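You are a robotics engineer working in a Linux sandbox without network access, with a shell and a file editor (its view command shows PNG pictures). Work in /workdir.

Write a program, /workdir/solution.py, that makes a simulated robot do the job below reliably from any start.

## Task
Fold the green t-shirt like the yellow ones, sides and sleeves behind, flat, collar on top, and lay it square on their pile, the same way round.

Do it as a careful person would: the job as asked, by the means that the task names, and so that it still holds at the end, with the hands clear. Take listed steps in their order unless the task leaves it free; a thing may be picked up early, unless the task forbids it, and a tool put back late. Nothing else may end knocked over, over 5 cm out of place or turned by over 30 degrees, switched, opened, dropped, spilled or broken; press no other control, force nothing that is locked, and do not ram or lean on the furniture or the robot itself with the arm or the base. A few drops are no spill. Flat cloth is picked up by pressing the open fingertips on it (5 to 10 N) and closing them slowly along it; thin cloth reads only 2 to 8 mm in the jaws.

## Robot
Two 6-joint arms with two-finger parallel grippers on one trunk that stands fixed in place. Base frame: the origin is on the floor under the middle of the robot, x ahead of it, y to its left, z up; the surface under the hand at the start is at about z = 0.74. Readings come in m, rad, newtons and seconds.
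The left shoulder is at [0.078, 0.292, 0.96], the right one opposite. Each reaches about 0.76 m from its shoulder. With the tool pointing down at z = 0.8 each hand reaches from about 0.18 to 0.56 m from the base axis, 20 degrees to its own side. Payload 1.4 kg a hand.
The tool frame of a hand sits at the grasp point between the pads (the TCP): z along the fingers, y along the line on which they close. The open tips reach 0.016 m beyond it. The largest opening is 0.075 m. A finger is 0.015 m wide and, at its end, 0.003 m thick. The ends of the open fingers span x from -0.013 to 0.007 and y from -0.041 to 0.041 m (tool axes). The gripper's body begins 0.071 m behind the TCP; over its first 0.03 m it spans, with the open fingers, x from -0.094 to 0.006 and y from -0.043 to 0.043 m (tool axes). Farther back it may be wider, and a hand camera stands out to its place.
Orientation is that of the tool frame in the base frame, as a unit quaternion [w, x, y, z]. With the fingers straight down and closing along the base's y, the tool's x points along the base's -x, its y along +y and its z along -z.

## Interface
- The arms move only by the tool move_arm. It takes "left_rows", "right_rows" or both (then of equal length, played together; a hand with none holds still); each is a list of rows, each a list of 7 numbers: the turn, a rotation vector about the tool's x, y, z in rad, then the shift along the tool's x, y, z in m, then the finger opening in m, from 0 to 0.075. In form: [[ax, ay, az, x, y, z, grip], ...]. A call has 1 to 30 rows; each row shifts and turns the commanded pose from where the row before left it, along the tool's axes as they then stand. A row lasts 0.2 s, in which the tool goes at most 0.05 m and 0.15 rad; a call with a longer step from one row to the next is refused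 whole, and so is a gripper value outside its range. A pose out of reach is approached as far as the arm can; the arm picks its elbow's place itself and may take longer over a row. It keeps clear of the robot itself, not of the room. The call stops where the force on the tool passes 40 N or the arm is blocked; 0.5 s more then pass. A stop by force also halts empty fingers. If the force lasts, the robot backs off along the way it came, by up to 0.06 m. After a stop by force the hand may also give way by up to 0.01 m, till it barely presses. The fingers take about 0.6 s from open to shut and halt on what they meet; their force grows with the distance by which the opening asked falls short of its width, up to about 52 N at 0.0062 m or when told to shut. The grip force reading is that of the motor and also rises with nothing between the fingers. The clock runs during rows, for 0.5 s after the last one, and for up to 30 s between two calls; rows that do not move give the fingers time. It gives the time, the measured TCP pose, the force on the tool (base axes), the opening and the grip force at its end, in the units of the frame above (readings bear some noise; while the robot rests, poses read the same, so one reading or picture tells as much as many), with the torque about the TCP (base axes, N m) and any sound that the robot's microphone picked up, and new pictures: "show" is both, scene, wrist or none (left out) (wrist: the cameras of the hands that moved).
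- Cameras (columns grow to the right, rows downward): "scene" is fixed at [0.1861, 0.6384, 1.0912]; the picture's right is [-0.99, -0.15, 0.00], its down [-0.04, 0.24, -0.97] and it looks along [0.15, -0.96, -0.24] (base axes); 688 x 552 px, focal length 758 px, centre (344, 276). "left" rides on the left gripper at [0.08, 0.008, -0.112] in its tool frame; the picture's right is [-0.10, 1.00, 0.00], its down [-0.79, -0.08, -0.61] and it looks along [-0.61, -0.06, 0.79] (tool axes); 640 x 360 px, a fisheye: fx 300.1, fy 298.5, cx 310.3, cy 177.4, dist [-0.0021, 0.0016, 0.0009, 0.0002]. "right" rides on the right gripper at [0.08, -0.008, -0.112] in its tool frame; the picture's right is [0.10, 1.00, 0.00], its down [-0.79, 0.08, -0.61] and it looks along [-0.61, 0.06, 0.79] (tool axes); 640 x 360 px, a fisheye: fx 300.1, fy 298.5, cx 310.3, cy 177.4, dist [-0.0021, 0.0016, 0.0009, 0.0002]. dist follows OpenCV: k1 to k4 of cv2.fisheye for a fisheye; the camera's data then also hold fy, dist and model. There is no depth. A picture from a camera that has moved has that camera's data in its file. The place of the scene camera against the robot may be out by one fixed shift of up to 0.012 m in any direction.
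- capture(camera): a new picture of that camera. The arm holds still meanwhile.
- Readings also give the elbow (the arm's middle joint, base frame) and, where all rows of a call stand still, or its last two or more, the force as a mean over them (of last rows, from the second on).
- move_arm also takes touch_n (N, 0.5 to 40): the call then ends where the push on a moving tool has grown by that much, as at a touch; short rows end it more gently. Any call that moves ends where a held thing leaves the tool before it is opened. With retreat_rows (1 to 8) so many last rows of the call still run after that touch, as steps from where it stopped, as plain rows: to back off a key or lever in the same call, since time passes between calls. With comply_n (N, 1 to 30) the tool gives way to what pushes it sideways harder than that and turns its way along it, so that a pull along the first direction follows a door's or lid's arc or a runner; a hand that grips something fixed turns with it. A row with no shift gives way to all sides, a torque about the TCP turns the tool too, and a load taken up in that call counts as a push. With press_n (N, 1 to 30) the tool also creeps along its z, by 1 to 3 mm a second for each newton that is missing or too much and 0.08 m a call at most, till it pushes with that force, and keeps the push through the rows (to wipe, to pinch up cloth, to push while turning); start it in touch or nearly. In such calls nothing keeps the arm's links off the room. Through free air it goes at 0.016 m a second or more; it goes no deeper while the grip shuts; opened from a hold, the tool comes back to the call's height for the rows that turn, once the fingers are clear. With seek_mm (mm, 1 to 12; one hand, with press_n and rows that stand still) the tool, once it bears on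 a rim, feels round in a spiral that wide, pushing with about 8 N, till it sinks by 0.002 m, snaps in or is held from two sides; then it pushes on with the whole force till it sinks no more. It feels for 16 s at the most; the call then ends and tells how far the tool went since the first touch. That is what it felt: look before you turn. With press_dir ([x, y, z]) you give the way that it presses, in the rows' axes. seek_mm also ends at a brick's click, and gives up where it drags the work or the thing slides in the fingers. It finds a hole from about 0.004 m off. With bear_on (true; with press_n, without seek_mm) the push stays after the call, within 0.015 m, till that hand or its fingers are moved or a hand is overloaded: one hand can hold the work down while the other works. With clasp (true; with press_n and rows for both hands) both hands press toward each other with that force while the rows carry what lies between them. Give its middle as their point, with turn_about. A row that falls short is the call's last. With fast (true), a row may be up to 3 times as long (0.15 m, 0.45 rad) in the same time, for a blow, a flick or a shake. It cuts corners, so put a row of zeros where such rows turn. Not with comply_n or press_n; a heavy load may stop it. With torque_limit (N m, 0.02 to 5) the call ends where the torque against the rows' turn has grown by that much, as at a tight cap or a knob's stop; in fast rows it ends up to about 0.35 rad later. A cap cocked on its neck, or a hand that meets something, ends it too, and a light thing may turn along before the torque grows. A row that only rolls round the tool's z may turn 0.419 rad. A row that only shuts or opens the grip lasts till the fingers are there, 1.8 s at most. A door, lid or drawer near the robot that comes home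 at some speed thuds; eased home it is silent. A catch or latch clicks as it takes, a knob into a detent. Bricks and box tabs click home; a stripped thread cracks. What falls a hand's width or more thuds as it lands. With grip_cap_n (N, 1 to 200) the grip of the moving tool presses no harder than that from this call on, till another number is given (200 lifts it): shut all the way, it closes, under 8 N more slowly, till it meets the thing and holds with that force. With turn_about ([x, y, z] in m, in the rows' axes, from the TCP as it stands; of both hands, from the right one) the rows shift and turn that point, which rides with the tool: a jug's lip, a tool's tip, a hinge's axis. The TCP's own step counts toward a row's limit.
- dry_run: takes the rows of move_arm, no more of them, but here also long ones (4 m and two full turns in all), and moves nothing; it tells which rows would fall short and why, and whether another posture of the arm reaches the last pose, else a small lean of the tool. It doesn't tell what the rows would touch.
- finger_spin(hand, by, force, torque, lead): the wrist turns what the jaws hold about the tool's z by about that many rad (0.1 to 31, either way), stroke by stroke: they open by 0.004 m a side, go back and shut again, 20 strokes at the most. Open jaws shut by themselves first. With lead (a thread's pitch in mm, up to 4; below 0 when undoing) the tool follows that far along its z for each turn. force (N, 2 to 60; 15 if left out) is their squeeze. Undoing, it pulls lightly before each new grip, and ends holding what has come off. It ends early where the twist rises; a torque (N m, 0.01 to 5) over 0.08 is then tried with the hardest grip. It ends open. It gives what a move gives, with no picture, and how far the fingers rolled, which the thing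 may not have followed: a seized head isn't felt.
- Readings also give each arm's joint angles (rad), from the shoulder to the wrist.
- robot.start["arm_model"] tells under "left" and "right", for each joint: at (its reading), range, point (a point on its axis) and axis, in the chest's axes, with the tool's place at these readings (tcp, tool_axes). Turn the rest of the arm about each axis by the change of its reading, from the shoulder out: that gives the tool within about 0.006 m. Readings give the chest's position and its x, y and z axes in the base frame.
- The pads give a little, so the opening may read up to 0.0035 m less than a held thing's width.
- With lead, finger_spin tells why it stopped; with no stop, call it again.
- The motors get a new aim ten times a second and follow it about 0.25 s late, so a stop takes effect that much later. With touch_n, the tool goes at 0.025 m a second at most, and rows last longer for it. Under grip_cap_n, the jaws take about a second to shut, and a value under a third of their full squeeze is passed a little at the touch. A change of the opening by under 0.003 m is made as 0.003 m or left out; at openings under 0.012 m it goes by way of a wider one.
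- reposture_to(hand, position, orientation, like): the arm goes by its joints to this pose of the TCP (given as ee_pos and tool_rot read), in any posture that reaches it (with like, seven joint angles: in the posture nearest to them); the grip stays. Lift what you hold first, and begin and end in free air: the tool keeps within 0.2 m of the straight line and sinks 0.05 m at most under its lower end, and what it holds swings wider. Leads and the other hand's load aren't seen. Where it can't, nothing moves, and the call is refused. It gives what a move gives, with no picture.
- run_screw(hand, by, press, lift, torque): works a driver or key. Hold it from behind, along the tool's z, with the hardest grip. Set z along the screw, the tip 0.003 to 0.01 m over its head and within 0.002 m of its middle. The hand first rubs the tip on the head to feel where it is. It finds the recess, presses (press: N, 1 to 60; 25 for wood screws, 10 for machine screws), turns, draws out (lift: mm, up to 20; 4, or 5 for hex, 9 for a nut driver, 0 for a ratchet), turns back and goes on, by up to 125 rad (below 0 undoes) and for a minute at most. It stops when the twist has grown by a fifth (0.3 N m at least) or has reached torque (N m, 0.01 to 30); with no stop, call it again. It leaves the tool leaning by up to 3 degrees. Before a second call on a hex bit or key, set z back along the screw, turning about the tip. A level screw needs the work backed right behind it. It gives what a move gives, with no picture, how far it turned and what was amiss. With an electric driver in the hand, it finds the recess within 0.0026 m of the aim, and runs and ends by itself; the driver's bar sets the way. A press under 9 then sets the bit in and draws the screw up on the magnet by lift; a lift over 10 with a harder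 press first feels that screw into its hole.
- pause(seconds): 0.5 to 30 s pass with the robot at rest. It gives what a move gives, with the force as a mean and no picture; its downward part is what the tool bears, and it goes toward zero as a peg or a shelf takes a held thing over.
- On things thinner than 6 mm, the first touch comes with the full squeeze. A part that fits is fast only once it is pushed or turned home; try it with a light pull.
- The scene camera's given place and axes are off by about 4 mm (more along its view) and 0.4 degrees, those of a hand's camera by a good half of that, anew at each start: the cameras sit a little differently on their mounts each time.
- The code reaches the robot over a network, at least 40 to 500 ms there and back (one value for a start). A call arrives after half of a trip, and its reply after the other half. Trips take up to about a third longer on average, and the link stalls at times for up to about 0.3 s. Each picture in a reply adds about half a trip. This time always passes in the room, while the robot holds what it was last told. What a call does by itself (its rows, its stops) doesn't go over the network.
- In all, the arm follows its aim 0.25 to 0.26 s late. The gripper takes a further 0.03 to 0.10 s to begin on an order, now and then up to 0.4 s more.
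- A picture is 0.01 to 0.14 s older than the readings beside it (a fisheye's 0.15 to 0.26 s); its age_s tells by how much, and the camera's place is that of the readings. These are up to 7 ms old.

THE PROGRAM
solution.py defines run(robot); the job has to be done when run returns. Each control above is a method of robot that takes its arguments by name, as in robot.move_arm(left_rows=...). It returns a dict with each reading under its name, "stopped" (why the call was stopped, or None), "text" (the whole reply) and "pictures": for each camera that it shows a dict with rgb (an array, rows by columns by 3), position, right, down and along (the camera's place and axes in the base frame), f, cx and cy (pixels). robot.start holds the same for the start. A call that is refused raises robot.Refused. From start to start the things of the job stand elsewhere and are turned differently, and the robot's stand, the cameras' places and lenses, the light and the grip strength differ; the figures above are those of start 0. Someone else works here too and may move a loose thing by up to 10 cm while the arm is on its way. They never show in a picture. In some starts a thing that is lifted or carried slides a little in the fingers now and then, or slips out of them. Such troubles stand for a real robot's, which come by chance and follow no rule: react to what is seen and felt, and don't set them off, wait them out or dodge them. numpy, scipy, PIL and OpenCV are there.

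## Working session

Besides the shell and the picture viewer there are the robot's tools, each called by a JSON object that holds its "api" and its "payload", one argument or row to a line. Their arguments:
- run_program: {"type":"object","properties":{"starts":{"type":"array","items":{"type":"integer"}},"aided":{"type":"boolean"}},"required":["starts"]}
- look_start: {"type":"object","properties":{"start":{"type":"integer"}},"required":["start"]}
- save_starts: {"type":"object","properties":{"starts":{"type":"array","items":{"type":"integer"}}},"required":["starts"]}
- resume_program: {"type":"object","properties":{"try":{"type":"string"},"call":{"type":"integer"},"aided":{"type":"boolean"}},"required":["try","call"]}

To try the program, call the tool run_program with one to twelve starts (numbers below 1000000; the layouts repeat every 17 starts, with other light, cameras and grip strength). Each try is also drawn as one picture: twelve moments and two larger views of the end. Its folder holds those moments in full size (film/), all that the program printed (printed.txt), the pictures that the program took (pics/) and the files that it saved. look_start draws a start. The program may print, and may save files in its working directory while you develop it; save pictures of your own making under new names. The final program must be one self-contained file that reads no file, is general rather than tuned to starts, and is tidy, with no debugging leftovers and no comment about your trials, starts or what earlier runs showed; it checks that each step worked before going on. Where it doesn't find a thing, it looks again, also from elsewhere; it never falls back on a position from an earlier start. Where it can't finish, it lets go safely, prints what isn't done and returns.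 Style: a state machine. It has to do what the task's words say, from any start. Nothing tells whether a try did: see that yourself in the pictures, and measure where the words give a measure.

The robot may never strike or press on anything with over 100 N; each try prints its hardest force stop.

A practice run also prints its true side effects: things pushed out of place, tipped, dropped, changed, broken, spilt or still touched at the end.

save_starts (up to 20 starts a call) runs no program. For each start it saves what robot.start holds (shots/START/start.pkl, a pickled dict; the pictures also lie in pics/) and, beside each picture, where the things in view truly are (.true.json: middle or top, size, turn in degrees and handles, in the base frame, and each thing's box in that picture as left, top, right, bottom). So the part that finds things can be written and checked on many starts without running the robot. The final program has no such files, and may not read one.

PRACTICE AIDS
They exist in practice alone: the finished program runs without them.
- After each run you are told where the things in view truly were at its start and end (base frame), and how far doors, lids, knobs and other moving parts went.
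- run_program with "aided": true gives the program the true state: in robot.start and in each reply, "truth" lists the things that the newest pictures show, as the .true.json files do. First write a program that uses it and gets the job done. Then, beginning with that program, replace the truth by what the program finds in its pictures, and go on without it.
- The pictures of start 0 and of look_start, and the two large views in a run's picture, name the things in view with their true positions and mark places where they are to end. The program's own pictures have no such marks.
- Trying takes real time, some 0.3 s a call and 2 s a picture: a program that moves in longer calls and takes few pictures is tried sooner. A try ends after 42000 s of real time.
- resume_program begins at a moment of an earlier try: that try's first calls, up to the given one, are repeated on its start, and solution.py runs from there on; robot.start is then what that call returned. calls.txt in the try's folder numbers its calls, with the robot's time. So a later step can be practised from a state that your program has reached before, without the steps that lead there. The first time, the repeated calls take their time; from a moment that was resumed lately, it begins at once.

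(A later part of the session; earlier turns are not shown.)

```bash
cd /workdir; cat dev/e8.py
```

```text
def mirror(p,h): s=SIDE[h]; return np.array(p,float)*[1,s,1,s,s,1]
def arc(a,c,height,n=11,e=1.4):
    t=np.linspace(0,1,n); s=0.5*t+0.25*(1-np.cos(np.pi*t)); P=a+np.outer(s,c-a); P[:,2]+=height*(1-abs(2*s-1)**e)**(1/e); return P
def between(l,r): d=l-r; return Spot(*(l+r)/2,np.degrees(np.arctan2(-d[0],d[1])))
def rect(l,w): return np.array([[-l,-w],[l,-w],[l,w],[-l,w]])/2
def unit(a): a=np.radians(a); return np.stack([np.cos(a),np.sin(a)],-1)
def trailer(A,B,ell=.16,n=20,bmax=45):
    """A,B: spots of the grip (heading = diagonal). Returns xy, heading"""
    def roll(x):
        beta=blend(x[1:,None],n)[:,0]; ds=x[0]/n; th=A.heading+np.r_[0,np.cumsum(np.degrees(np.sin(np.radians(beta))*ds/ell))]
        return A.origin+np.vstack([[0,0],np.cumsum(ds*unit((th[1:]+th[:-1])/2+beta),0)]),th
    def res(x):
        P,th=roll(x); r=np.linalg.norm(P-[.06,-.3],axis=1)
        return np.r_[(P[-1]-B.origin)/.0005,(th[-1]-B.heading)/1.,x[1:]/40,np.maximum(abs(x[1:])-bmax,0)/5,np.diff(x[1:])/25,np.maximum(r-.58,0)/.01,x[0]/.2]
    d=B.origin-A.origin; b0=np.clip((B.heading-A.heading)/4,-45,45)
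    x=least_squares(res,np.r_[np.linalg.norm(d)*(1+abs(b0)/120),[b0]*5],x_scale=[.1]+[20]*5).x; say('TRAILER',x); return roll(x)
PINCH=[[12,1.5,15],[25,20,25],[20,15,25]]
class X:
    def __init__(s,robot):
        s.r=robot; s.b=robot.body=Body(robot); s.var=start_no()//17%12; s.t=None; s.see(robot.start)
    def see(s,r):
        t=truth(r,'green')
        if t: s.t=t[0]
    def views(s):
        s.see(s.b.reply); return [View(s.b,h,p) for h,p in s.b.reply['pictures'].items() if h in HANDS]
    def res(s,S,key='own_corners'):
        if s.t: P=np.array(s.t[key]+[s.t['neck']]); say('RES',TAG[0],s.t['top_z'],s.t['lies_open'],str((np.c_[S.local(P),P[:,2]-TABLE]*1000).round().astype(int).tolist()).replace(' ',''))
    def go(s,goals,grip=None):
        for _ in range(3):
            if s.b.travel(goals,grip): return
            say('  TRAVEL failed',TAG[0])
    def look(s,t,goals=None,at=(.43,0)):
        goals=goals or {h:mirror([.43,.15,.97,-78,10,0],h)+[np.clip(at[0]-.43,-.08,.04),np.clip(at[1],-.05,.05),0,0,0,0] for h in HANDS}
        tag(t); P=s.b.plan({h:np.array(g,float)[None] for h,g in goals.items()},[[20,10,10]])[0]; s.go({h:p[0] for h,p in P.items()},0.075); s.b.still(P,[.075],show='both'); return s.views()
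    def pinch(s,t,P,edges,inside,opening,draw,thick=0.0,force=6,z=CLOTH):
        """edges: hand -> Spot on the rim, u outward. Returns corrected edges."""
        b=s.b; tag(t+' over'); s.go({h:raised(p[0],.04) for h,p in P.items()},opening); b.still(P,[opening],show='wrist'); at={}; edges=dict(edges)
        for v in s.views():
            h=v.hand; e=onto_rim(rim_points([v],z),edges[h],.014,.025); at[h]=P[h][0].copy()
            say('  EDGE',t,h,None if e is None else round(edges[h].local(e.origin)[0]*1000,1))
            if e is not None: at[h][:2]+=e.origin-edges[h].origin; edges[h]=e
            at[h][2]=CLOTH+thick+.01*abs(np.sin(np.radians(at[h][5])))+opening/2*abs(np.sin(np.radians(at[h][4])))
        todo=list(P)
        for n in range(2):
            tag(t+' down'); b.follow({h:np.array([raised(at[h],.02),at[h]]) for h in todo},step=.014)
            G=np.linspace(opening,.012,int(opening/.009)+1)[1:]; tag(t+' shut')
            b.call({h:[[0.]*6+[opening]]*(3+3*n)+[[0,0,0,*(np.r_[edges[h].axes[:,0],0]@b.arms[h].frame*-draw/len(G)).tolist(),float(g)] for g in G]+[[0.]*7] for h in todo},press_n=force+2*n,show='wrist')
            for h in todo: b.arms[h].grip=0.0; b.arms[h].place=b.arms[h].place-draw*np.r_[edges[h].axes[:,0],0]
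            todo=[h for h in todo if not b.holds(h)]
            if not todo: break
            say('  MISS',t,todo); tag(t+' again'); b.follow({h:raised(b.pose(h),.025)[None] for h in todo},grip=opening)
            if n: raise Failed('no grip')
        return edges
    def here(s,h,like=None):
        a=s.b.arms[h]; p=to_pose(*a.as_true(a.place,a.frame)); p[:3]=s.b.pose(h)[:3]
        if like is not None: p[3]=like+(p[3]-like+180)%360-180
        return p
    def move(s,t,W,lee,step=.025,**kw):
        P,c=s.b.plan(W,lee); say('  PLAN',t,round(c,1)); tag(t); return s.b.follow({h:p[1:] for h,p in P.items()},step=step,**kw)
    def release(s,t,wipe,grip=.02,then=None):
        b=s.b; tag(t+' open'); b.still(wipe,[grip]); W={}
        for h,d in wipe.items():
            p=s.here(h); q=p+np.r_[d,0,0,0]; W[h]=blend([p,q,raised(q,.03)]+([then] if then is not None else []),7 if then is not None else 3)
        s.move(t+' off',W,[[.1,.1,.1],[15,15,15],[20,20,20]],step=.03)
    def survey(s):
        b=s.b; V=s.views(); Q=find_pile(V) or Pile(.4,-.42,0)
        V+=s.look('survey',{'left':[.37,.06,.96,-10,0,0],'right':[Q.origin[0]+.035,Q.origin[1],.93,10,0,5]}); V+=s.look('look')
        s.S=find_shirt(V); s.Q=b.pile=find_pile(V); say('SHIRT',s.S.origin,s.S.heading,'PILE',s.Q.origin,s.Q.heading,[np.degrees(a.error[:3]) for a in b.arms.values()]); s.res(s.S)
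        for y in np.arange(-.01,.1,.01):
            s.G=Spot(.235,y,0)
            if s.Q.distance(np.c_[s.G.world(blend(SHIRT,60)),[TABLE]*60]).min()>.012: break
    def fold_in(s,t,h,F,u,v,height,heading,back):
        k=SIDE[h]; a=s.here(h); c=F.pose(u,k*v,.019,heading*k,back*k,a[5])
        s.move(t+' '+h,{h:arc(a,c,height)},[[.1,.1,.1],[20,15,20],[12,12,20]],show='wrist')
        s.release(t+' '+h,{h:np.r_[F.axes@[0,-k*.028],.012]},then=F.pose(u+.03*(u<.1),k*.17,.10,0,0,a[5]) if s.b.holds(OTHER[h]) else None)
    def drag(s,t,A,B,tilt):
        """carry both hands with the frame A to B"""
        W={}
        for h in HANDS:
            p=s.here(h); l=A.local(p[:2]); W[h]=np.array([p]+[Spot(*(A.origin*(1-f)+B.origin*f),A.heading*(1-f)+B.heading*f).pose(*l,.012,p[3]-A.heading,-SIDE[h]*tilt*f,p[5]) for f in np.linspace(.1,1,6)])
        s.move(t,W,[[.1,.1,.1],[10,15,15],[10,15,15]],step=.018)
    def hem(s):
        b=s.b; S=s.S; U=[.03,.045][s.var%2]
        U=max(U,(.212-min(S.world([0,k*.15])[0] for k in (1,-1)))/S.axes[0,0])
        P=b.best_plan([{h:S.pose(U,SIDE[h]*.147,0)[None] for h in HANDS}],PINCH[:1])
        E=s.pinch('hem',P,{h:S.moved(U,SIDE[h]*.1505,90*SIDE[h]) for h in HANDS},.004,.026,.010)
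        A=between(E['left'].origin,E['right'].origin).moved(-U,0); B=Spot(min(A.origin[0],s.G.origin[0]),s.G.origin[1],0)
        d=A.world([.32,0])-B.origin; B=Spot(*B.origin,.5*np.degrees(np.arctan2(d[1],d[0]))+.3*A.heading); say('HEM',A.origin,A.heading,B.origin,B.heading)
        s.drag('hem drag',A,B,10)
        for h in ('right','left'): s.fold_in('hem',h,B,U,.046,.035,0,[20,5][s.var//2%2])
        s.S=B
    def sleeves(s):
        b=s.b; V=s.look('hem done',at=s.S.world([.2,0])); s.res(s.S); R=rim_points(V,CLOTH)
        T=search(V,'green',CLOTH,np.array([p if p[0]>.1 else p*.6 for p in SHIRT]),s.S.heading+np.arange(-18,19,3))[0]; T=fit_part(R,T,SHIRT,[.42,0],.26); E={}
        for h in HANDS:
            k=SIDE[h]; C=fit_part(rim_points([v for v in V if v.hand==h],CLOTH),T,SHIRT,[.285,k*.21],.06) or T; E[h]=C.moved(.281,k*.2265,k*121); say('  CUFF',h,T.local(E[h].origin),E[h].heading-T.heading)
        P=b.best_plan([{h:E[h].pose(-.004,0,0,-90*SIDE[h],0,5)[None] for h in HANDS}],PINCH[:1])
        E=s.pinch('cuff',P,E,.004,.026,.010)
        A=between(E['left'].origin,E['right'].origin).moved(-.281,0); B=Spot(max(s.S.origin[0],A.origin[0])+.004,s.S.origin[1],0); B.origin[0]=max(B.origin[0],.225); say('CUFF',A.origin,A.heading,B.origin)
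        s.drag('cuff drag',A,B,10)
        for h in ('right','left'): s.fold_in('cuff',h,B,.288,-.032,.10,-20,15)
        s.S=B
    def strip(s):
        V=s.look('strip',at=s.S.world([.2,0])); S=s.S; s.res(S); R=rim_points(V,TABLE+.007); mid=[]
        for u in (.05,.19,.33):
            e=[(onto_rim(R,S.moved(u,k*.087,k*90),.03,.05) or S.moved(u,k*.087)).origin for k in (1,-1)]; mid.append((e[0]+e[1])/2); say('  SIDES',u,S.local(np.array(e))[:,1])
        d=mid[1]-mid[0]; H=Spot(*mid[0],np.degrees(np.arctan2(d[1],d[0]))*.5+S.heading*.5).moved(-.05,0); H=onto_rim(rim_points(V,CLOTH),H,.05,.04) or H
        N=fit_part(rim_points(V,CLOTH),S.moved(0,S.local(mid[2])[1]),SHIRT,[.39,0],.07) or S; say('STRIP',S.local(H.origin),H.heading,S.local(N.world([.385,0])),N.heading)
        return H,N
    def half_up(s,H,N):
        b=s.b; hv=.058; W={}
        for h in HANDS:
            k=SIDE[h]; way=[(.004,0,0),(.02,.06,0),(.08,.13,0),(.19,.165,0),(.29,.115,-5),(.358,.032,-10)]
            W[h]=blend([H.pose(u,k*hv,z,-90*k,t*k,27)*(1-u/.358)+N.pose(u,k*hv,z,-90*k,t*k,27)*u/.358 for u,z,t in way],16)
        P=b.best_plan([W],PINCH); s.pinch('half',P,{h:H.moved(0,SIDE[h]*hv,180) for h in HANDS},.004,.032,.008,thick=.002)
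        tag('half fold'); b.follow({x:p[1:] for x,p in P.items()},step=0.028,show='both')
        s.release('half',{h:np.r_[N.axes@[.025,.01*SIDE[h]],.02] for h in HANDS},.024); return N.moved(.29,0)
    def half_down(s,H,N,top,hv,opening,centre):
        b=s.b; W={}; edge=np.interp(hv,[.05,.064,.15],[.396,.3854,.3485]); c=edge-centre; land=.394-(c-opening/2)
        for h in HANDS:
            k=SIDE[h]; way=[(c,0,0),(c-.04,top*.5,5),(c-.1,top*.87,10),(.19,top,15),(.11,top*.5+.025,20),(land,.03,20)]
            W[h]=blend([H.pose(u,k*hv,z,-85*k,t*k,27)*(1-f)+N.pose(u,k*hv,z,-80*k,t*k,27)*f for u,z,t in way for f in [(u-land)/(c-land)]],16)
        P=b.best_plan([W],PINCH); s.pinch('half',P,{h:N.moved(edge,SIDE[h]*hv,0) for h in HANDS},centre,opening,opening*.35,thick=.001)
        for i,(a,e) in enumerate([(1,7),(7,16)]): tag(f'half fold{i}'); b.follow({x:p[a:e] for x,p in P.items()},step=0.028,show='both')
        s.release('half',{h:np.r_[H.axes@[-.03,.01*SIDE[h]],.02] for h in HANDS},.024); return H.moved(.095,0)
    def pack(s,t,K):
        V=s.look(t,at=K.origin); R=rim_points(V,TABLE+.01); R=R[np.linalg.norm(R-K.origin,axis=1)<.2]
        x=settle(lambda x:np.r_[outside(K.moved(*x[:3]*[.02,.02,8]).local(R),rect(.19+x[3]*.02,.175+x[4]*.02))*1000,x],5,(20,8,4)); K=K.moved(*x[:3]*[.02,.02,8])
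        say('PACK',K.origin,K.heading,.19+x[3]*.02,.175+x[4]*.02); s.res(K); s.res(K,'corners'); return K,R
    def corner(s,K,R,a):
        D=K.moved(0,0,a); L=D.local(R); L=L[abs(L[:,1])<.04]; return D.moved(*np.median(L[L[:,0]>np.percentile(L[:,0],97)-.006],0))
    def watch(s): tag('watch'); s.go({'left':np.array([.45,.33,.93,-90,0,28]),'right':np.array([.40,-.13,.9,60,0,10])})
    def stage(s,t,W,lee,step=.02):
        s.move(t,{'right':W},lee,step=step,show='both'); s.see(s.b.reply); s.see(s.r.capture(camera='left'))
    def uturn(s,K,R,opening,inside,low,high):
        b=s.b; Q=s.Q; C=s.corner(K,R,43); s.watch()
        P=b.best_plan([{'right':C.pose(-inside,0,0,a,0,10)[None]} for a in (70,)],[[15,2,15]])
        C=s.pinch('pack',P,{'right':C},inside,opening,.0,thick=.002,z=TABLE+.01)['right']
        p=s.here('right'); A=Spot(*p[:2],C.heading); off=p[3]-A.heading; B=Q.moved(0,0,-137).moved(.118-inside-opening*.25,0)
        neck=lambda: np.degrees(np.arctan2(*(s.here('right')[:2]-s.t['neck'][:2])[::-1])); s.see(b.reply); n0=A.heading-neck()
        for i,frac in enumerate((.3,.4,.5,1)):
            xy,th=trailer(A,B); n=int(frac*20)+1; left=np.linalg.norm(np.diff(xy,axis=0),axis=1).sum()*np.linspace(1,0,21)
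            z=np.interp(Q.distance(np.c_[xy,th*0+TABLE]),[.02,.12],[Q.height+high,low]); z=np.minimum(z,Q.height+.022+left*.5); p=s.here('right',A.heading+off)
            W=np.c_[xy,TABLE+z,th+off+np.minimum(1,(np.arange(21)+20*i)/6)*(85-off),th*0+15,th*0+10][:n]; W[0]=p
            s.stage(f'carry{i}',W,[[.1,.1,.1],[12,20,20],[12,20,20]])
            est=th[n-1]+(neck()+n0-th[n-1]+180)%360-180; say('  THETA',i,th[n-1],est); A=Spot(*s.here('right')[:2],(est+th[n-1])/2 if i==2 else est)
        s.release('pack',{'right':np.r_[B.axes@[.025,0],.02]},.035)
    def hang(s,K,R,opening,inside,top):
        b=s.b; Q=s.Q; C=s.corner(K,R,137); s.watch()
        P=b.best_plan([{'right':C.pose(-inside,0,0,-90,0,18)[None]}],[[10,2,15]])
        C=s.pinch('pack',P,{'right':C},inside,opening,.0,thick=.002,z=TABLE+.01)['right']
        D=Q.moved(0,0,-137); e=.118-inside-opening*.25; H=Q.height; p=s.here('right')
        way=[p,C.pose(-.04,0,top*.55,-90,15,20),C.pose(-.10,0,top,-90,10,22),C.pose(-.20,.0,top,-110,10,22),D.pose(-.14,0,top,90,0,22),D.pose(-.05,0,H+(top-H)*.75,90,10,20),D.pose(.03,0,H+(top-H)*.42,90,20,15),D.pose(e,0,H+.022,90,20,12)]
        W=blend(way,22); W[:,3]=np.unwrap(W[:,3],period=360)
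        for i,(a,c) in enumerate([(0,6),(6,12),(12,17),(17,21)]):
            w=W[a:c+1].copy(); w[0]=s.here('right',w[0,3]); s.stage(f'carry{i}',w,[[.1,.1,.1],[12,25,15],[12,25,15]],step=.024)
        s.release('pack',{'right':np.r_[D.axes@[.025,0],.02]},.035)
    def end(s):
        Q=s.Q; s.look('end',{'right':[Q.origin[0]+.035,Q.origin[1],.95,10,0,5],'left':[.42,.0,.88,-90,0,35]}); s.res(Q,'corners'); s.res(Q)
    def body(s):
        s.survey(); s.hem(); s.sleeves(); H,N=s.strip(); v=s.var
        if v<6:
            K=s.half_down(H,N,*[(.08,.055,.048,.02),(.14,.055,.048,.02),(.08,.068,.036,.011)][v%3]); s.uturn(*s.pack('half done',K),*[(.045,.012,.03,.04),(.034,.007,.06,.07)][v//3])
        else:
            K=s.half_up(H,N); s.hang(*s.pack('half done',K),*[(.045,.012),(.034,.007),(.056,.018)][v%3],[.25,.21][v//9])
        s.end()
def run(robot):
    spy=Spy(robot)
    try: X(spy).body()
    except Failed as e: say('FAILED',TAG[0],e)
    finally: spy.save()
```

```bash
cd /workdir; cat src/a_motion.py
```

```text
"""Fold the green t-shirt and lay it on the pile of yellow ones."""
import cv2
import numpy as np
from scipy.optimize import least_squares
from scipy.spatial.transform import Rotation

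HANDS = ("left", "right")
SIDE = {"left": 1, "right": -1}
OTHER = {"left": "right", "right": "left"}
TABLE = 0.740
UP = np.array([0.0, 0.0, 1.0])


class Failed(Exception):
    """A step did not work."""


# ------------------------------------------------------------------ poses
# A pose is (x, y, z, heading, tilt, lean): the place of the fingertips and three angles in degrees.
# At zero angles the fingers point down and close along y. The heading turns them about the vertical,
# the tilt points them along the line on which they close, and the lean points them across that line.

DOWN = np.diag([-1.0, 1.0, -1.0])
TIP = np.array([-0.003, 0.0, 0.016])


def turn(vector):
    return Rotation.from_rotvec(vector).as_matrix()


def turn_vector(matrix):
    return Rotation.from_matrix(matrix).as_rotvec()


def to_frames(poses):
    """TCP places and tool axes of poses."""
    poses = np.atleast_2d(poses)
    axes = Rotation.from_euler("ZXY", poses[:, 3:6] * [1, 1, -1], degrees=True).as_matrix() @ DOWN
    return poses[:, :3] - axes @ TIP, axes


def to_pose(place, axes):
    angles = Rotation.from_matrix(axes @ DOWN).as_euler("ZXY", degrees=True) * [1, 1, -1]
    return np.r_[place + axes @ TIP, angles]


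def blend(knots, count):
    """count evenly spread samples of the polyline through knots."""
    knots = np.asarray(knots, float)
    at = np.linspace(0, len(knots) - 1, count)
    return np.maximum(0, 1 - abs(at[:, None] - np.arange(len(knots)))) @ knots


def raised(pose, by):
    return np.asarray(pose, float) + [0, 0, by, 0, 0, 0]


# ------------------------------------------------------------------ arms

# Balls that cover the hand (x, y, z, radius in the tool frame): fingers, body, wrist, camera.
HAND_BALLS = np.array([
    [-.005, 0, 0, .016], [-.015, 0, -.035, .028], [-.070, 0, -.050, .028],
    [-.014, -.022, -.071, .024], [-.014, .022, -.071, .024], [-.074, -.022, -.071, .024], [-.074, .022, -.071, .024],
    [-.044, 0, -.095, .036], [-.044, 0, -.135, .032], [-.044, 0, -.175, .036],
    [.020, 0, -.112, .008], [.050, 0, -.112, .008], [.083, 0, -.110, .020]])
RADII = np.r_[HAND_BALLS[:, 3], 0.036, 0.044, [0.038] * 6, 0.047, [0.04] * 4, 0.07]
# The hand's outermost corners, without and with its fingertips.
HAND_CORNERS = np.array([[x, side * y, z] for side in (-1, 1) for x, y, z in [
    (.006, .043, -.071), (-.094, .043, -.071), (-.094, .025, -.04), (.09, .005, -.1), (.095, .005, -.12)]])
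ALL_CORNERS = np.vstack([HAND_CORNERS, [[x, y, .016] for x in (-.013, .007) for y in (-.016, .016)]])
BEAM = np.array([0.184, 0.876])     # front and top of the room kept round the beam that carries the arms


class Arm:
    """Kinematics of one arm, the error of its readings, and what it was last told."""

    USED = [0, 1, 3, 4, 5, 6]

    def __init__(self, model, chest):
        self.zero = np.array(model["at"])[self.USED]
        self.limits = np.array(model["range"])[self.USED]
        self.points = np.array(model["point"])[self.USED] + chest
        axes = np.array(model["axis"])[self.USED]
        self.axes = axes / np.linalg.norm(axes, axis=1, keepdims=True)
        self.tcp = np.array(model["tcp"]) + chest
        self.tool = Rotation.from_matrix(np.array(model["tool_axes"]).T).as_matrix()
        (place,), (tool,), (joints,) = self.forward(np.array([[0, 0, 0, 0, np.pi / 2, 0]]))
        self.side = -np.sign(self.axes[0, 2])
        self.foot = joints[0, :2]
        self.shoulder = np.array([joints[1, 0] - joints[0, 0], joints[1, 2]])
        forearm = joints[3] - joints[2]
        self.lengths = np.linalg.norm(joints[2] - joints[1]), np.linalg.norm(forearm), joints[4, 2] - joints[3, 2]
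        self.kink = np.arctan2(forearm[0], forearm[2])
        self.wrist_to_tcp = tool.T @ (place - joints[3] - self.lengths[2] * UP)
        self.error = np.zeros(6)      # offsets of the three wrist joints, then a shift of the TCP
        self.place = self.frame = self.grip = None

    def forward(self, q):
        """TCP places, tool axes and joint places at the joint angles q (one set in each row)."""
        frame, shift, joints = np.tile(np.eye(3), (len(q), 1, 1)), np.zeros((len(q), 3)), []
        for i in range(6):
            joints.append(frame @ self.points[i] + shift)
            frame = frame @ turn(np.outer(q[:, i] - self.zero[i], self.axes[i]))
            shift = joints[-1] - frame @ self.points[i]
        return frame @ self.tcp + shift, frame @ self.tool, np.stack(joints, 1)

    def inverse(self, place, frame):
        """Joint angles, their margins to the limits (negative: out of reach), and the balls' middles."""
        upper, fore, last = self.lengths
        wrist = place - frame @ self.wrist_to_tcp
        flat = wrist[:, :2] - self.foot
        radius = np.linalg.norm(flat, axis=1)
        out = np.c_[flat / radius[:, None], 0 * radius]
        across = np.cross(UP, out)

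        def ray(pitch):
            return np.sin(pitch)[:, None] * out + np.cos(pitch)[:, None] * UP

        fingers = frame[:, :, 2]
        pitch = np.arctan2((fingers * out).sum(1), fingers[:, 2]) % (2 * np.pi)
        span = np.c_[radius - last * np.sin(pitch), wrist[:, 2] - last * np.cos(pitch)] - self.shoulder
        stretch = ((span ** 2).sum(1) - upper ** 2 - fore ** 2) / (2 * upper * fore)
        bend = np.arccos(np.clip(stretch, -1, 1))
        lift = np.arctan2(*span.T) - np.arctan2(fore * np.sin(bend), upper + fore * np.cos(bend))
        motor = ray(pitch - np.pi / 2)
        roll = np.einsum("ni,nij->nj", motor, frame)
        q = np.c_[-self.side * np.arctan2(flat[:, 1], flat[:, 0]), lift, bend - self.kink,
                  pitch - lift - bend + self.kink,
                  np.pi / 2 + self.side * np.arcsin(np.clip((fingers * across).sum(1), -1, 1)),
                  np.arctan2(-self.side * roll[:, 1], -roll[:, 0])]
        margins = np.c_[np.minimum(q - self.limits[:, 0], self.limits[:, 1] - q), 1.0 - stretch]
        shoulder = np.r_[self.foot, self.shoulder[1]] + self.shoulder[0] * out
        elbow = shoulder + upper * ray(lift)
        balls = np.concatenate([
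            place[:, None] + HAND_BALLS[:, :3] @ frame.transpose(0, 2, 1),
            (wrist + 0.066 * motor)[:, None], (wrist - 0.05 * ray(pitch))[:, None],
            np.linspace(elbow + 0.06 * ray(lift + q[:, 2] - np.pi / 2), wrist - last * ray(pitch), 7, axis=1),
            np.linspace(shoulder, elbow, 5, axis=1)], axis=1)
        return q, margins, balls

    def wrist_axes(self, q, frame):
        """Axes of the three wrist joints, as rows."""
        azimuth, pitch = -self.side * q[:, 0], q[:, 1:4].sum(1)
        c, s = np.cos(azimuth), np.sin(azimuth)
        return np.stack([np.c_[-s, c, 0 * c], np.c_[-np.cos(pitch) * c, -np.cos(pitch) * s, np.sin(pitch)],
                         frame[:, :, 2]], 1)

    def as_read(self, poses):
        """What the readings show when the hand truly is at these poses."""
        place, frame = to_frames(poses)
        axes = self.wrist_axes(self.inverse(place, frame)[0], frame)
        return place - self.error[3:], turn(-self.error[:3] @ axes) @ frame

    def as_true(self, place, frame, error=None):
        """Where the hand truly is when the readings show this place and frame."""
        error = self.error if error is None else error
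        axes = self.wrist_axes(self.inverse(place[None], frame[None])[0], frame[None])[0]
        return place + error[3:], turn(error[:3] @ axes) @ frame


class Body:
    """Plans and plays the motions of both arms."""

    def __init__(self, robot):
        self.robot = robot
        self.reply = robot.start
        chest = np.array(robot.start["chest position"])
        self.arms = {hand: Arm(robot.start["arm_model"][hand], chest) for hand in HANDS}
        self.pile = None
        for hand, arm in self.arms.items():
            arm.place, arm.frame = self.reading(hand)
            arm.grip = 0.075

    def reading(self, hand):
        w, x, y, z = self.reply[hand + "_tool_rot"]
        return np.array(self.reply[hand + "_ee_pos"], float), Rotation.from_quat([x, y, z, w]).as_matrix()

    def pose(self, hand):
        return to_pose(*self.arms[hand].as_true(*self.reading(hand)))

    def holds(self, hand):
        return self.reply[hand + "_gripper_width"] > 0.0007

    # Planning

    def shortfalls(self, frames):
        """By how much (m) motions lack reach, or room from the robot itself, the table and the pile."""
        balls, lacks = {}, []
        for hand, arm in self.arms.items():
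            _, margins, balls[hand] = arm.inverse(*frames.get(hand, (arm.place[None], arm.frame[None])))
            if hand not in frames:
                continue
            places, axes = frames[hand]
            corners = places[:, None] + ALL_CORNERS @ axes.transpose(0, 2, 1)
            bulk, beyond = corners[:, :len(HAND_CORNERS)], corners[..., ::2] - BEAM
            lacks += [0.15 * (0.13 - margins), 0.002 - beyond.max(-1), TABLE + 0.022 - bulk[..., 2]]
            if self.pile is not None:
                lacks.append(0.016 - self.pile.distance(bulk))
        apart = np.linalg.norm(balls["left"][:, :, None] - balls["right"][:, None], axis=-1)
        lacks.append((0.034 + RADII[:, None] + RADII - apart).max(2))
        return np.maximum(0, np.concatenate([lack.ravel() for lack in lacks]))

    def plan(self, wishes, leeway):
        """Bend the angles of the wished paths as little as makes them possible.

        leeway gives, for knots along a path, the degrees of heading, tilt and lean that are cheap to give.
        Returns the paths and their cost, which is infinite where they are still not possible."""
        hands = list(wishes)
        count = len(wishes[hands[0]])
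        leeway = np.array(leeway, float)

        def paths(x):
            knots = x.reshape(len(hands), -1, 3) * leeway
            return {hand: wishes[hand] + np.c_[np.zeros((count, 3)), blend(knot, count)]
                    for hand, knot in zip(hands, knots)}

        def lacks(x):
            return self.shortfalls({hand: self.arms[hand].as_read(path) for hand, path in paths(x).items()})

        def residuals(x):
            changes = np.diff(x.reshape(len(hands), -1, 3) * leeway, axis=1) / 20
            return np.r_[x, changes.ravel(), lacks(x) / 0.002]

        fit = least_squares(residuals, np.zeros(len(hands) * leeway.size), max_nfev=25, ftol=1e-2)
        return paths(fit.x), 2 * fit.cost if lacks(fit.x).max() < 0.008 else np.inf

    def best_plan(self, choices, leeway):
        """The cheapest plan among several wishes; a cheap one is taken at once."""
        best, least = None, np.inf
        for wishes in choices:
            paths, cost = self.plan(wishes, leeway)
            if cost < least:
                best, least = paths, cost
            if least < 5:
                break
        if best is None:
            raise Failed("the arms cannot make the move")
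        return best

    # Moving

    def call(self, rows, **options):
        """Play rows. Returns whether they all ran."""
        self.reply = self.robot.move_arm(**{hand + "_rows": rows[hand] for hand in rows}, **options)
        whole = not self.reply["stopped"] and not any("out of reach" in key for key in self.reply)
        for hand in rows:
            arm, (place, frame) = self.arms[hand], self.reading(hand)
            if not whole:
                arm.place, arm.frame = place, frame
            elif "press_n" in options:
                arm.place = arm.place + frame[:, 2] * ((place - arm.place) @ frame[:, 2] + 0.004)
        return whole

    def play(self, frames, grip=None, step=0.03, **options):
        """Move through frames, given as the readings would show them, in rows no longer than step."""
        most_turn = 0.28 if options.get("fast") else 0.13
        ways, effort = {}, 0
        for hand, (places, axes) in frames.items():
            arm = self.arms[hand]
            places, axes = np.vstack([arm.place, places]), np.concatenate([arm.frame[None], axes])
            turns = turn_vector(axes[:-1].transpose(0, 2, 1) @ axes[1:])
            ways[hand] = places, axes, turns
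            effort = np.maximum(effort, np.maximum(np.linalg.norm(np.diff(places, axis=0), axis=1) / step,
                                                   np.linalg.norm(turns, axis=1) / most_turn))
        total = np.r_[0, np.cumsum(effort + 1e-6)]
        at = np.interp(np.linspace(0, total[-1], int(total[-1]) + 2)[1:], total, np.arange(len(total)))
        for part in np.array_split(at, (len(at) + 29) // 30):
            rows = {hand: [] for hand in ways}
            for hand, (places, axes, turns) in ways.items():
                arm = self.arms[hand]
                arm.grip = arm.grip if grip is None else grip
                for t in part:
                    i = min(int(t), len(turns) - 1)
                    place, frame = places[i] + (t - i) * (places[i + 1] - places[i]), axes[i] @ turn((t - i) * turns[i])
                    rows[hand].append(np.r_[turn_vector(arm.frame.T @ frame), (place - arm.place) @ arm.frame,
                                            arm.grip].tolist())
                    arm.place, arm.frame = place, frame
            if not self.call(rows, **options):
                return False
        return True

    def follow(self, paths, **options):
        return self.play({hand: self.arms[hand].as_read(path) for hand, path in paths.items()}, **options)

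    def travel(self, goals, grip=None):
        """Go through free air to the goal poses, on ways that keep clear of everything."""
        hands, count = list(goals), 19
        ends, floors = [], []
        for hand in hands:
            arm = self.arms[hand]
            ends.append([arm.inverse(arm.place[None], arm.frame[None])[0][0], arm.inverse(*arm.as_read(goals[hand]))[0][0]])
            first, last = arm.place + arm.frame @ TIP, goals[hand][:3]
            ramp = np.linspace(0, 0.8, count) * np.linalg.norm((last - first)[:2])
            floors.append(np.minimum(np.minimum(first[2] + ramp, last[2] + ramp[::-1]) - 0.008, TABLE + 0.085))
        straight = np.array([blend(pair, 4) for pair in ends])

        def frames(x):
            knots = straight + np.pad(x.reshape(len(hands), 2, 6), [(0, 0), (1, 1), (0, 0)])
            return {hand: self.arms[hand].forward(blend(knot, count))[:2] for hand, knot in zip(hands, knots)}

        def lacks(x):
            way = frames(x)
            low = [floor - (places + axes @ TIP)[:, 2] for floor, (places, axes) in zip(floors, way.values())]
            return np.r_[self.shortfalls(way), np.maximum(0, np.ravel(low))]

        x = np.zeros(12 * len(hands))
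        if lacks(x).max() > 0.004:
            x = least_squares(lambda x: np.r_[x / 0.2, lacks(x) / 0.002], x, max_nfev=20, ftol=1e-2, x_scale=0.2).x
        if lacks(x).max() > 0.025 or not self.play(frames(x), grip, step=0.06, fast=True):
            return False
        for hand in hands:
            arm, (place, frame) = self.arms[hand], self.reading(hand)
            arm.place = (arm.place + place) / 2
            arm.frame = arm.frame @ turn(turn_vector(arm.frame.T @ frame) / 2)
        return True

    def still(self, hands, grips, **options):
        """Rows that only work the fingers."""
        for hand in hands:
            self.arms[hand].grip = grips[-1]
        return self.call({hand: [[0.0] * 6 + [float(grip)] for grip in grips] for hand in hands}, **options)
```

```bash
cd /workdir; cat src/b_camera.py; cat dev/lib.py; cat dev/top.py; cat dev/tags.py
```

```text
# ------------------------------------------------------------------ pictures

# Half the outline of the spread shirt: (along the shirt from its hem, across from its middle).
HALF_SHIRT = np.array([[0, .1505], [.2305, .150], [.217, .188], [.298, .2365], [.306, .2305], [.3485, .1523],
                       [.3854, .064], [.396, .05], [.3845, .027]])
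SHIRT = np.vstack([HALF_SHIRT * [1, -1], [[.382, 0]], HALF_SHIRT[::-1]])
CLOTH = TABLE + 0.002
# The same for a folded shirt of the pile, from its middle.
HALF_FOLDED = np.array([[-.097, .02], [-.093, .055], [-.082, .08], [.06, .086], [.074, .075], [.08, .06], [.091, .047]])
FOLDED = np.vstack([HALF_FOLDED * [1, -1], [[.085, 0]], HALF_FOLDED[::-1]])


class Spot:
    """A place and heading (degrees) on the table, with axes u ahead and v to the left."""

    def __init__(self, x, y, heading):
        self.origin, self.heading = np.array([x, y], float), float(heading)
        self.axes = turn([0, 0, np.radians(heading)])[:2, :2]

    def world(self, points):
        return self.origin + np.asarray(points) @ self.axes.T

    def local(self, points):
        return (np.asarray(points)[..., :2] - self.origin) @ self.axes

    def moved(self, u, v, heading=0):
        return Spot(*self.world([u, v]), self.heading + heading)

    def pose(self, u, v, height, heading=0, tilt=0, lean=0):
        return np.r_[self.world([u, v]), TABLE + height, self.heading + heading, tilt, lean]


class Pile(Spot):
    """The pile of folded shirts, with u toward the collar."""

    length, width, height = 0.199, 0.18, 0.041

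    def distance(self, points):
        beyond = np.concatenate([abs(self.local(points)) - [self.length / 2, self.width / 2],
                                 points[..., 2:] - TABLE - self.height], -1)
        return np.linalg.norm(np.maximum(beyond, 0), axis=-1) + np.minimum(beyond.max(-1), 0)


def outside(points, polygon):
    """Signed distances of points from an anticlockwise polygon."""
    sides = np.roll(polygon, -1, 0) - polygon
    offsets = points[:, None] - polygon
    offsets = offsets - np.clip((offsets * sides).sum(-1) / (sides ** 2).sum(-1), 0, 1)[..., None] * sides
    nearest = (offsets ** 2).sum(-1).argmin(1)
    offsets, sides = offsets[np.arange(len(points)), nearest], sides[nearest]
    return np.linalg.norm(offsets, axis=1) * np.sign(offsets[:, 0] * sides[:, 1] - offsets[:, 1] * sides[:, 0])


def blobs(score, low, high):
    """The patches where score is over low and on average over high."""
    mask = cv2.morphologyEx((score > low).astype(np.uint8), cv2.MORPH_OPEN, np.ones((3, 3), np.uint8))
    _, labels = cv2.connectedComponents(mask)
    sizes = np.bincount(labels.ravel())
    return ((sizes > 150) & (np.bincount(labels.ravel(), score.ravel()) > high * sizes))[labels] & (labels > 0)


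def rim(mask, image, contrast):
    """Pixels on the rim of mask, where it is at least contrast times as bright outside as inside."""
    contours, _ = cv2.findContours(mask.astype(np.uint8), cv2.RETR_EXTERNAL, cv2.CHAIN_APPROX_NONE)
    pixels = np.vstack([np.zeros((0, 2), int)] + [contour[::3, 0] for contour in contours])
    pixels = pixels[((pixels > 5) & (pixels < np.array(mask.shape[::-1]) - 6)).all(1)]
    if not len(pixels):
        return pixels.astype(float)
    slope = np.stack(np.gradient(cv2.GaussianBlur(mask.astype(np.float32), (0, 0), 2))[::-1], -1)
    outward = -slope[pixels[:, 1], pixels[:, 0]]
    outward /= np.linalg.norm(outward, axis=1, keepdims=True) + 1e-9
    steps = np.arange(-4, 4.01, 0.25)
    line = (pixels[:, None] + outward[:, None] * steps[:, None]).astype(np.float32)
    profile = cv2.remap(image, line[..., 0], line[..., 1], cv2.INTER_LINEAR)
    darker = (profile < (profile[:, :1] + profile[:, -1:]) / 2).sum(1)
    exact = pixels + outward * (steps[0] + 0.25 * darker - 0.125)[:, None]
    return exact[profile[:, -1] > contrast * profile[:, 0] + 5]


class View:
    """A picture of a hand's camera."""

    def __init__(self, body, hand, picture):
        self.hand, self.arm, self.picture = hand, body.arms[hand], picture
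        self.place, self.frame = body.reading(hand)
        axes = Rotation.from_matrix(np.array([picture["right"], picture["down"], picture["along"]]).T).as_matrix()
        self.mount = (picture["position"] - self.place) @ self.frame, self.frame.T @ axes
        self.focus = np.array([picture["f"], picture.get("fy", picture["f"])])
        self.centre = np.array([picture["cx"], picture["cy"]])
        red, green, blue = cv2.split(cv2.GaussianBlur(picture["rgb"].astype(np.float32), (0, 0), 0.9))
        self.green = blobs(np.minimum(green - red, green - blue) / (green + 8), 0.11, 0.15)
        self.green_rim = self.rays(rim(self.green, red, 1.7))
        self.yellow = blobs((np.minimum(red, green) - blue) / (green + 8), 0.3, 0.41)
        self.yellow_rim = self.rays(rim(self.yellow, blue, 1.25))
        self.bright = red > 0.45 * np.percentile(red, 95)

    def bend(self, angle):
        return np.polyval([*self.picture["dist"][::-1], 1], angle ** 2)

    def rays(self, pixels):
        flat = (pixels - self.centre) / self.focus
        radius = np.linalg.norm(flat, axis=1) + 1e-9
        angle = radius / self.bend(radius / self.bend(radius))
        return np.c_[flat * (np.sin(angle) / radius)[:, None], np.cos(angle)]

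    def camera(self, error=None):
        place, frame = self.arm.as_true(self.place, self.frame, error)
        return place + frame @ self.mount[0], frame @ self.mount[1]

    def ground(self, rays, z, error=None):
        """Where rays meet the level z."""
        place, axes = self.camera(error)
        rays = rays @ axes.T
        return place + rays * ((z - place[2]) / np.minimum(rays[:, 2], -0.02))[:, None]

    def pixels(self, points):
        place, axes = self.camera()
        seen = (points - place) @ axes
        radius = np.linalg.norm(seen[..., :2], axis=-1) + 1e-9
        angle = np.arctan2(radius, seen[..., 2])
        return self.centre + self.focus * seen[..., :2] * (angle * self.bend(angle) / radius)[..., None]

    def sample(self, mask, flat, z):
        """The mask at the places flat on the level z."""
        pixels = self.pixels(np.concatenate([flat, flat[..., :1] * 0 + z], -1)).astype(np.float32)
        return cv2.remap(mask.astype(np.uint8), pixels[..., 0], pixels[..., 1], cv2.INTER_NEAREST) > 0

    def misfit(self, rays, z, spot, outline, error=None):
        """By about how many pixels rays miss an outline that lies at spot on the level z."""
        points, (place, _) = self.ground(rays, z, error), self.camera(error)
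        reach = np.linalg.norm(points - place, axis=1)
        return outside(spot.local(points), outline) * self.focus[0] * np.sqrt((place[2] - z) / reach ** 3)


def search(views, colour, z, outline, headings=range(-180, 180, 6)):
    """The rough place of an outline of this colour on the table, and the share of it that is seen filled."""
    cell = 0.008
    flat = np.dstack(np.mgrid[-0.1:1.0:cell, -0.9:0.7:cell])
    votes, counts = 0, 0
    for view in views:
        mask = getattr(view, colour)
        weight = np.linalg.norm(np.dstack([flat, flat[..., 0] * 0 + z]) - view.camera()[0], axis=-1) ** -3
        yes, no = view.sample(mask, flat, z), view.sample(view.bright & ~mask, flat, z)
        votes, counts = votes + weight * yes - weight * no, counts + weight * (yes | no)
    evidence, found = (votes / (counts + 1)).astype(np.float32), []
    middle = (outline.min(0) + outline.max(0)) / 2
    half = int(np.linalg.norm(outline - middle, axis=1).max() / cell) + 1
    for heading in headings:
        corners = Spot(0, 0, heading).world(outline - middle)[:, ::-1] / cell + half
        stencil = cv2.fillPoly(np.zeros((2 * half + 1,) * 2, np.float32), [np.round(corners).astype(np.int32)], 1)
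        scores = cv2.filter2D(evidence, -1, stencil / stencil.sum())
        best = np.unravel_index(scores.argmax(), scores.shape)
        found.append((Spot(*flat[best], heading).moved(*-middle), scores[best]))
    return max(found, key=lambda item: item[1])


def settle(residuals, count, scales=(12, 4, 1.5)):
    """Robust least squares from zero, ever less tolerant of outliers."""
    x = np.zeros(count)
    for scale in scales:
        x = least_squares(residuals, x, loss="cauchy", f_scale=scale, max_nfev=12, ftol=1e-3).x
    return x


def find_shirt(views):
    """The spread shirt's place. Its outline also tells the errors of the wrists, which are set here."""
    rough, score = search(views, "green", CLOTH, SHIRT)
    views = [view for view in views if len(view.green_rim) > 20]
    if score < 0.5 or {view.hand for view in views} != set(HANDS):
        return None

    def unpack(x):
        errors = {hand: np.r_[0.05 * x[3 + 3 * i:6 + 3 * i], 0, 0, 0] for i, hand in enumerate(HANDS)}
        return rough.moved(*x[:3] * [0.02, 0.02, 4]), errors

    def residuals(x):
        spot, errors = unpack(x)
        return np.concatenate([view.misfit(view.green_rim[::2], CLOTH, spot, SHIRT, errors[view.hand])
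                               for view in views] + [2 * x[3:]])

    x = settle(residuals, 9)
    if np.median(abs(residuals(x))) > 2.5:
        return None
    spot, errors = unpack(x)
    for view in views:
        view.arm.error = errors[view.hand]
    return spot


def find_pile(views):
    """The pile's place. The outline and the print, which lies toward the fold, tell where the collar is."""
    z = TABLE + Pile.height - 0.01
    rough, score = search(views, "yellow", z, FOLDED)
    views = [view for view in views if len(view.yellow_rim) > 20]
    if score < 0.4 or not views:
        return None
    view = min(views, key=lambda view: np.linalg.norm(view.camera()[0][:2] - rough.origin) - len(view.yellow_rim) / 400)
    fits = []
    for quarter in range(4):
        def residuals(x):
            return view.misfit(view.yellow_rim, z, rough.moved(*x * [0.01, 0.01, 4] + [0, 0, 90 * quarter]), FOLDED)

        x = settle(residuals, 3)
        spot = rough.moved(*x * [0.01, 0.01, 4] + [0, 0, 90 * quarter])
        printed = view.sample(view.bright & ~view.yellow, spot.world(np.dstack(np.mgrid[-.08:-.01:.004, -.04:.04:.004])), z)
        fits.append((np.minimum(abs(residuals(x)), 6).mean() - 5 * printed.mean(), spot))
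    spot = min(fits, key=lambda fit: fit[0])[1]
    return Pile(*spot.origin, (spot.heading + 180) % 360 - 180)


def rim_points(views, z):
    return np.vstack([view.ground(view.green_rim, z) for view in views])[:, :2]


def onto_rim(points, spot, window, reach):
    """spot moved along its u onto the rim that runs across it within reach; None if none is seen."""
    local = spot.local(points)
    near = (abs(local) < [reach, window]).all(1)
    return spot.moved(np.median(local[near, 0]), 0) if near.sum() >= 3 else None


def fit_part(points, spot, outline, about, radius):
    """spot moved so that the part of the outline round the point about lies on the rim."""
    for scale in (0.01, 0.004, 0.002):
        pivot = spot.moved(*about)
        near = points[np.linalg.norm(points - pivot.origin, axis=1) < radius + 2 * scale]
        if len(near) < 12:
            return None

        def place(x):
            return pivot.moved(*x * [0.02, 0.02, 10]).moved(*-np.array(about))

        spot = place(settle(lambda x: np.r_[outside(place(x).local(near), outline) / scale, x], 3, [1]))
    return spot
import sys,glob,re,pickle,os
exec(open('/workdir/src/a_motion.py').read()); exec(open('/workdir/src/b_camera.py').read())
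np.set_printoptions(precision=3,suppress=True,linewidth=170)
def runs(pre,starts='all'):
    R=sorted(glob.glob(f'/workdir/runs/{pre}_*'),key=no); return [r for r in R if (starts=='all' or str(no(r)) in starts.split(',')) and os.path.exists(r+'/log.pkl')]
def no(r): return int(re.findall(r'start(\d+)',r)[0])
def load(r):
    L=pickle.load(open(r+'/log.pkl','rb'))
    class R: start=L[0]
    return L,Body(R)
def view(b,d,h,err=None):
    b.reply=d
    if err is not None: b.arms[h].error=err[h]
    return View(b,h,d['pictures'][h])
def views(L,b,tag,hands=HANDS):
    out=[]
    for h in hands:
        c=[d for d in L if d['tag']==tag and d['pictures'] and h in d['pictures']]
        if c: out.append(view(b,c[-1],h,L[-1]['error']))
    return out
def truth(r,name):
    t=r.get('truth')
    if isinstance(t,dict): t=t.get('things')
    return [x for x in (t or []) if name in x['name']]
def shirt_truth(t):
    c=np.array(t['own_corners']+[t['neck']])[:,:2]
    M=np.array([[0,-.1507],[0,.1507],[.306,.2303],[.306,-.2303],[.385,0]])
    a=M-M.mean(0); b=c-c.mean(0); ang=np.arctan2((a[:,0]*b[:,1]-a[:,1]*b[:,0]).sum(),(a*b).sum())
    return Spot(*c.mean(0),np.degrees(ang)).moved(*-M.mean(0))
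from lib import *
from PIL import Image
# usage: top.py cols run starts x0,x1,y0,y1,res tag[/z] ...   (merged top view of both hand cameras)
cols=int(sys.argv[1]); *box,res=map(float,sys.argv[4].split(',')); ims=[]
X,Y=np.meshgrid(np.arange(box[1],box[0],-res),np.arange(box[3],box[2],-res),indexing='ij')
for r in runs(sys.argv[2],sys.argv[3]):
    L,b=load(r)
    for a in sys.argv[5:]:
        tag,z=(a.split('/')+['0.748'])[:2]; P=np.stack([X,Y,X*0+float(z)],-1); im=np.zeros((*X.shape,3),np.uint8); best=np.full(X.shape,-9.)
        for v in views(L,b,tag):
            uv=v.pixels(P).astype(np.float32); rgb=v.picture['rgb']; i=cv2.remap(rgb,uv[...,0],uv[...,1],cv2.INTER_LINEAR)
            ok=cv2.erode(cv2.morphologyEx((v.green|(rgb[...,0]>105)).astype(np.uint8),cv2.MORPH_CLOSE,np.ones((7,7))),np.ones((5,5)))
            sc=cv2.remap(ok,uv[...,0],uv[...,1],cv2.INTER_NEAREST)-np.linalg.norm(P-v.camera()[0],axis=-1); m=sc>best; im[m]=i[m]; best[m]=sc[m]
        im=(255*(im/255)**0.75).astype(np.uint8); px=lambda x,y:(int((box[3]-y)/res),int((box[1]-x)/res))
        for x in np.arange(0.1,0.8,0.05):
            for y in np.arange(-0.7,0.5,0.05): cv2.circle(im,px(x,y),0,(0,0,255),-1)
        cv2.putText(im,f'{no(r)} {tag}',(2,12),0,0.42,(255,0,255),1); ims.append(im)
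ims+=[ims[0]*0]*(-len(ims)%cols)
M=np.vstack([np.hstack(ims[i:i+cols]) for i in range(0,len(ims),cols)]); Image.fromarray(M).save('/workdir/dev/'+os.environ.get('O','v')+'.png'); print(M.shape)
import sys,glob,os,pickle,re
from PIL import Image,ImageDraw
# usage: tags.py cols height runprefix starts(comma|all) "tag/cam[/crop]" ...
cols=int(sys.argv[1]); H=int(sys.argv[2]); ims=[]
runs=sorted(glob.glob(f'/workdir/runs/{sys.argv[3]}_*'),key=lambda r:int(re.findall(r'start(\d+)',r)[0]))
if sys.argv[4]!='all': runs=[r for r in runs if re.findall(r'start(\d+)',r)[0] in sys.argv[4].split(',')]
for r in runs:
    L=pickle.load(open(r+'/log.pkl','rb'))
    for a in sys.argv[5:]:
        tag,cam,*crop=a.split('/'); idx=-1
        if '#' in tag: tag,idx=tag.split('#'); idx=int(idx)
        c=[d for d in L if d['tag']==tag and d['pictures'] and cam in d['pictures']]
        im=Image.fromarray(c[idx]['pictures'][cam]['rgb']) if c and idx<len(c) else Image.new('RGB',(640,360))
        if im.size==(688,552): im=im.crop((0,165,688,552)).resize((640,360))
        if crop: im=im.crop(tuple(map(int,crop[0].split(','))))
        im=im.resize((im.size[0]*H//im.size[1],H),Image.LANCZOS).point(lambda v:int(255*(v/255)**0.75))
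        d=ImageDraw.Draw(im); t=re.findall(r'start(\d+)',r)[0]+' '+tag; d.rectangle((0,0,6*len(t)+4,11),fill='black'); d.text((2,0),t,fill='white'); ims.append(im)
rows=[ims[i:i+cols] for i in range(0,len(ims),cols)]
M=Image.new('RGB',(max(sum(i.size[0] for i in r) for r in rows),H*len(rows)))
for j,r in enumerate(rows):
    x=0
    for im in r: M.paste(im,(x,H*j)); x+=im.size[0]
M.save('/workdir/dev/'+os.environ.get('O','v')+'.png'); print(M.size)
```

```bash
cd /workdir; ls runs/011_start2202 runs/011_start2202/film; ls runs/011_start2202/pics | grep png | tr '\n' ' '
```

```text
runs/011_start2202:
calls.txt
film
film.png
log.pkl
pics
printed.txt
say.txt
solution.py

runs/011_start2202/film:
00_0s.png
01_11s.png
02_28s.png
03_40s.png
04_53s.png
05_72s.png
06_86s.png
07_104s.png
08_112s.png
09_119s.png
10_126s.png
11_131s.png
053_left.png 053_right.png 053_scene.png 057_left.png 057_scene.png 061_left.png 061_right.png 061_scene.png 065_right.png 065_scene.png 068_left.png 068_right.png 068_scene.png 074_right.png 074_scene.png 075_right.png 075_scene.png 076_left.png 077_right.png 077_scene.png 078_left.png 079_right.png 079_scene.png 080_left.png 084_left.png 084_right.png 084_scene.png 
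```

```bash
cd /workdir/dev; export OMP_NUM_THREADS=1; python top.py 3 011 all 0.15,0.7,-0.45,0.25,0.0014 "twist1 done/0.755" "twist2 done/0.755" "end/0.77"; O=v2 python tags.py 3 300 011 all "twist1/scene" "twist1/left" "twist2/scene" "pack shut/left" "carry0/left" "carry1/left" "carry2/left" "end/left" "end/right"
```

```text
(393, 1500, 3)
(1599, 900)
```

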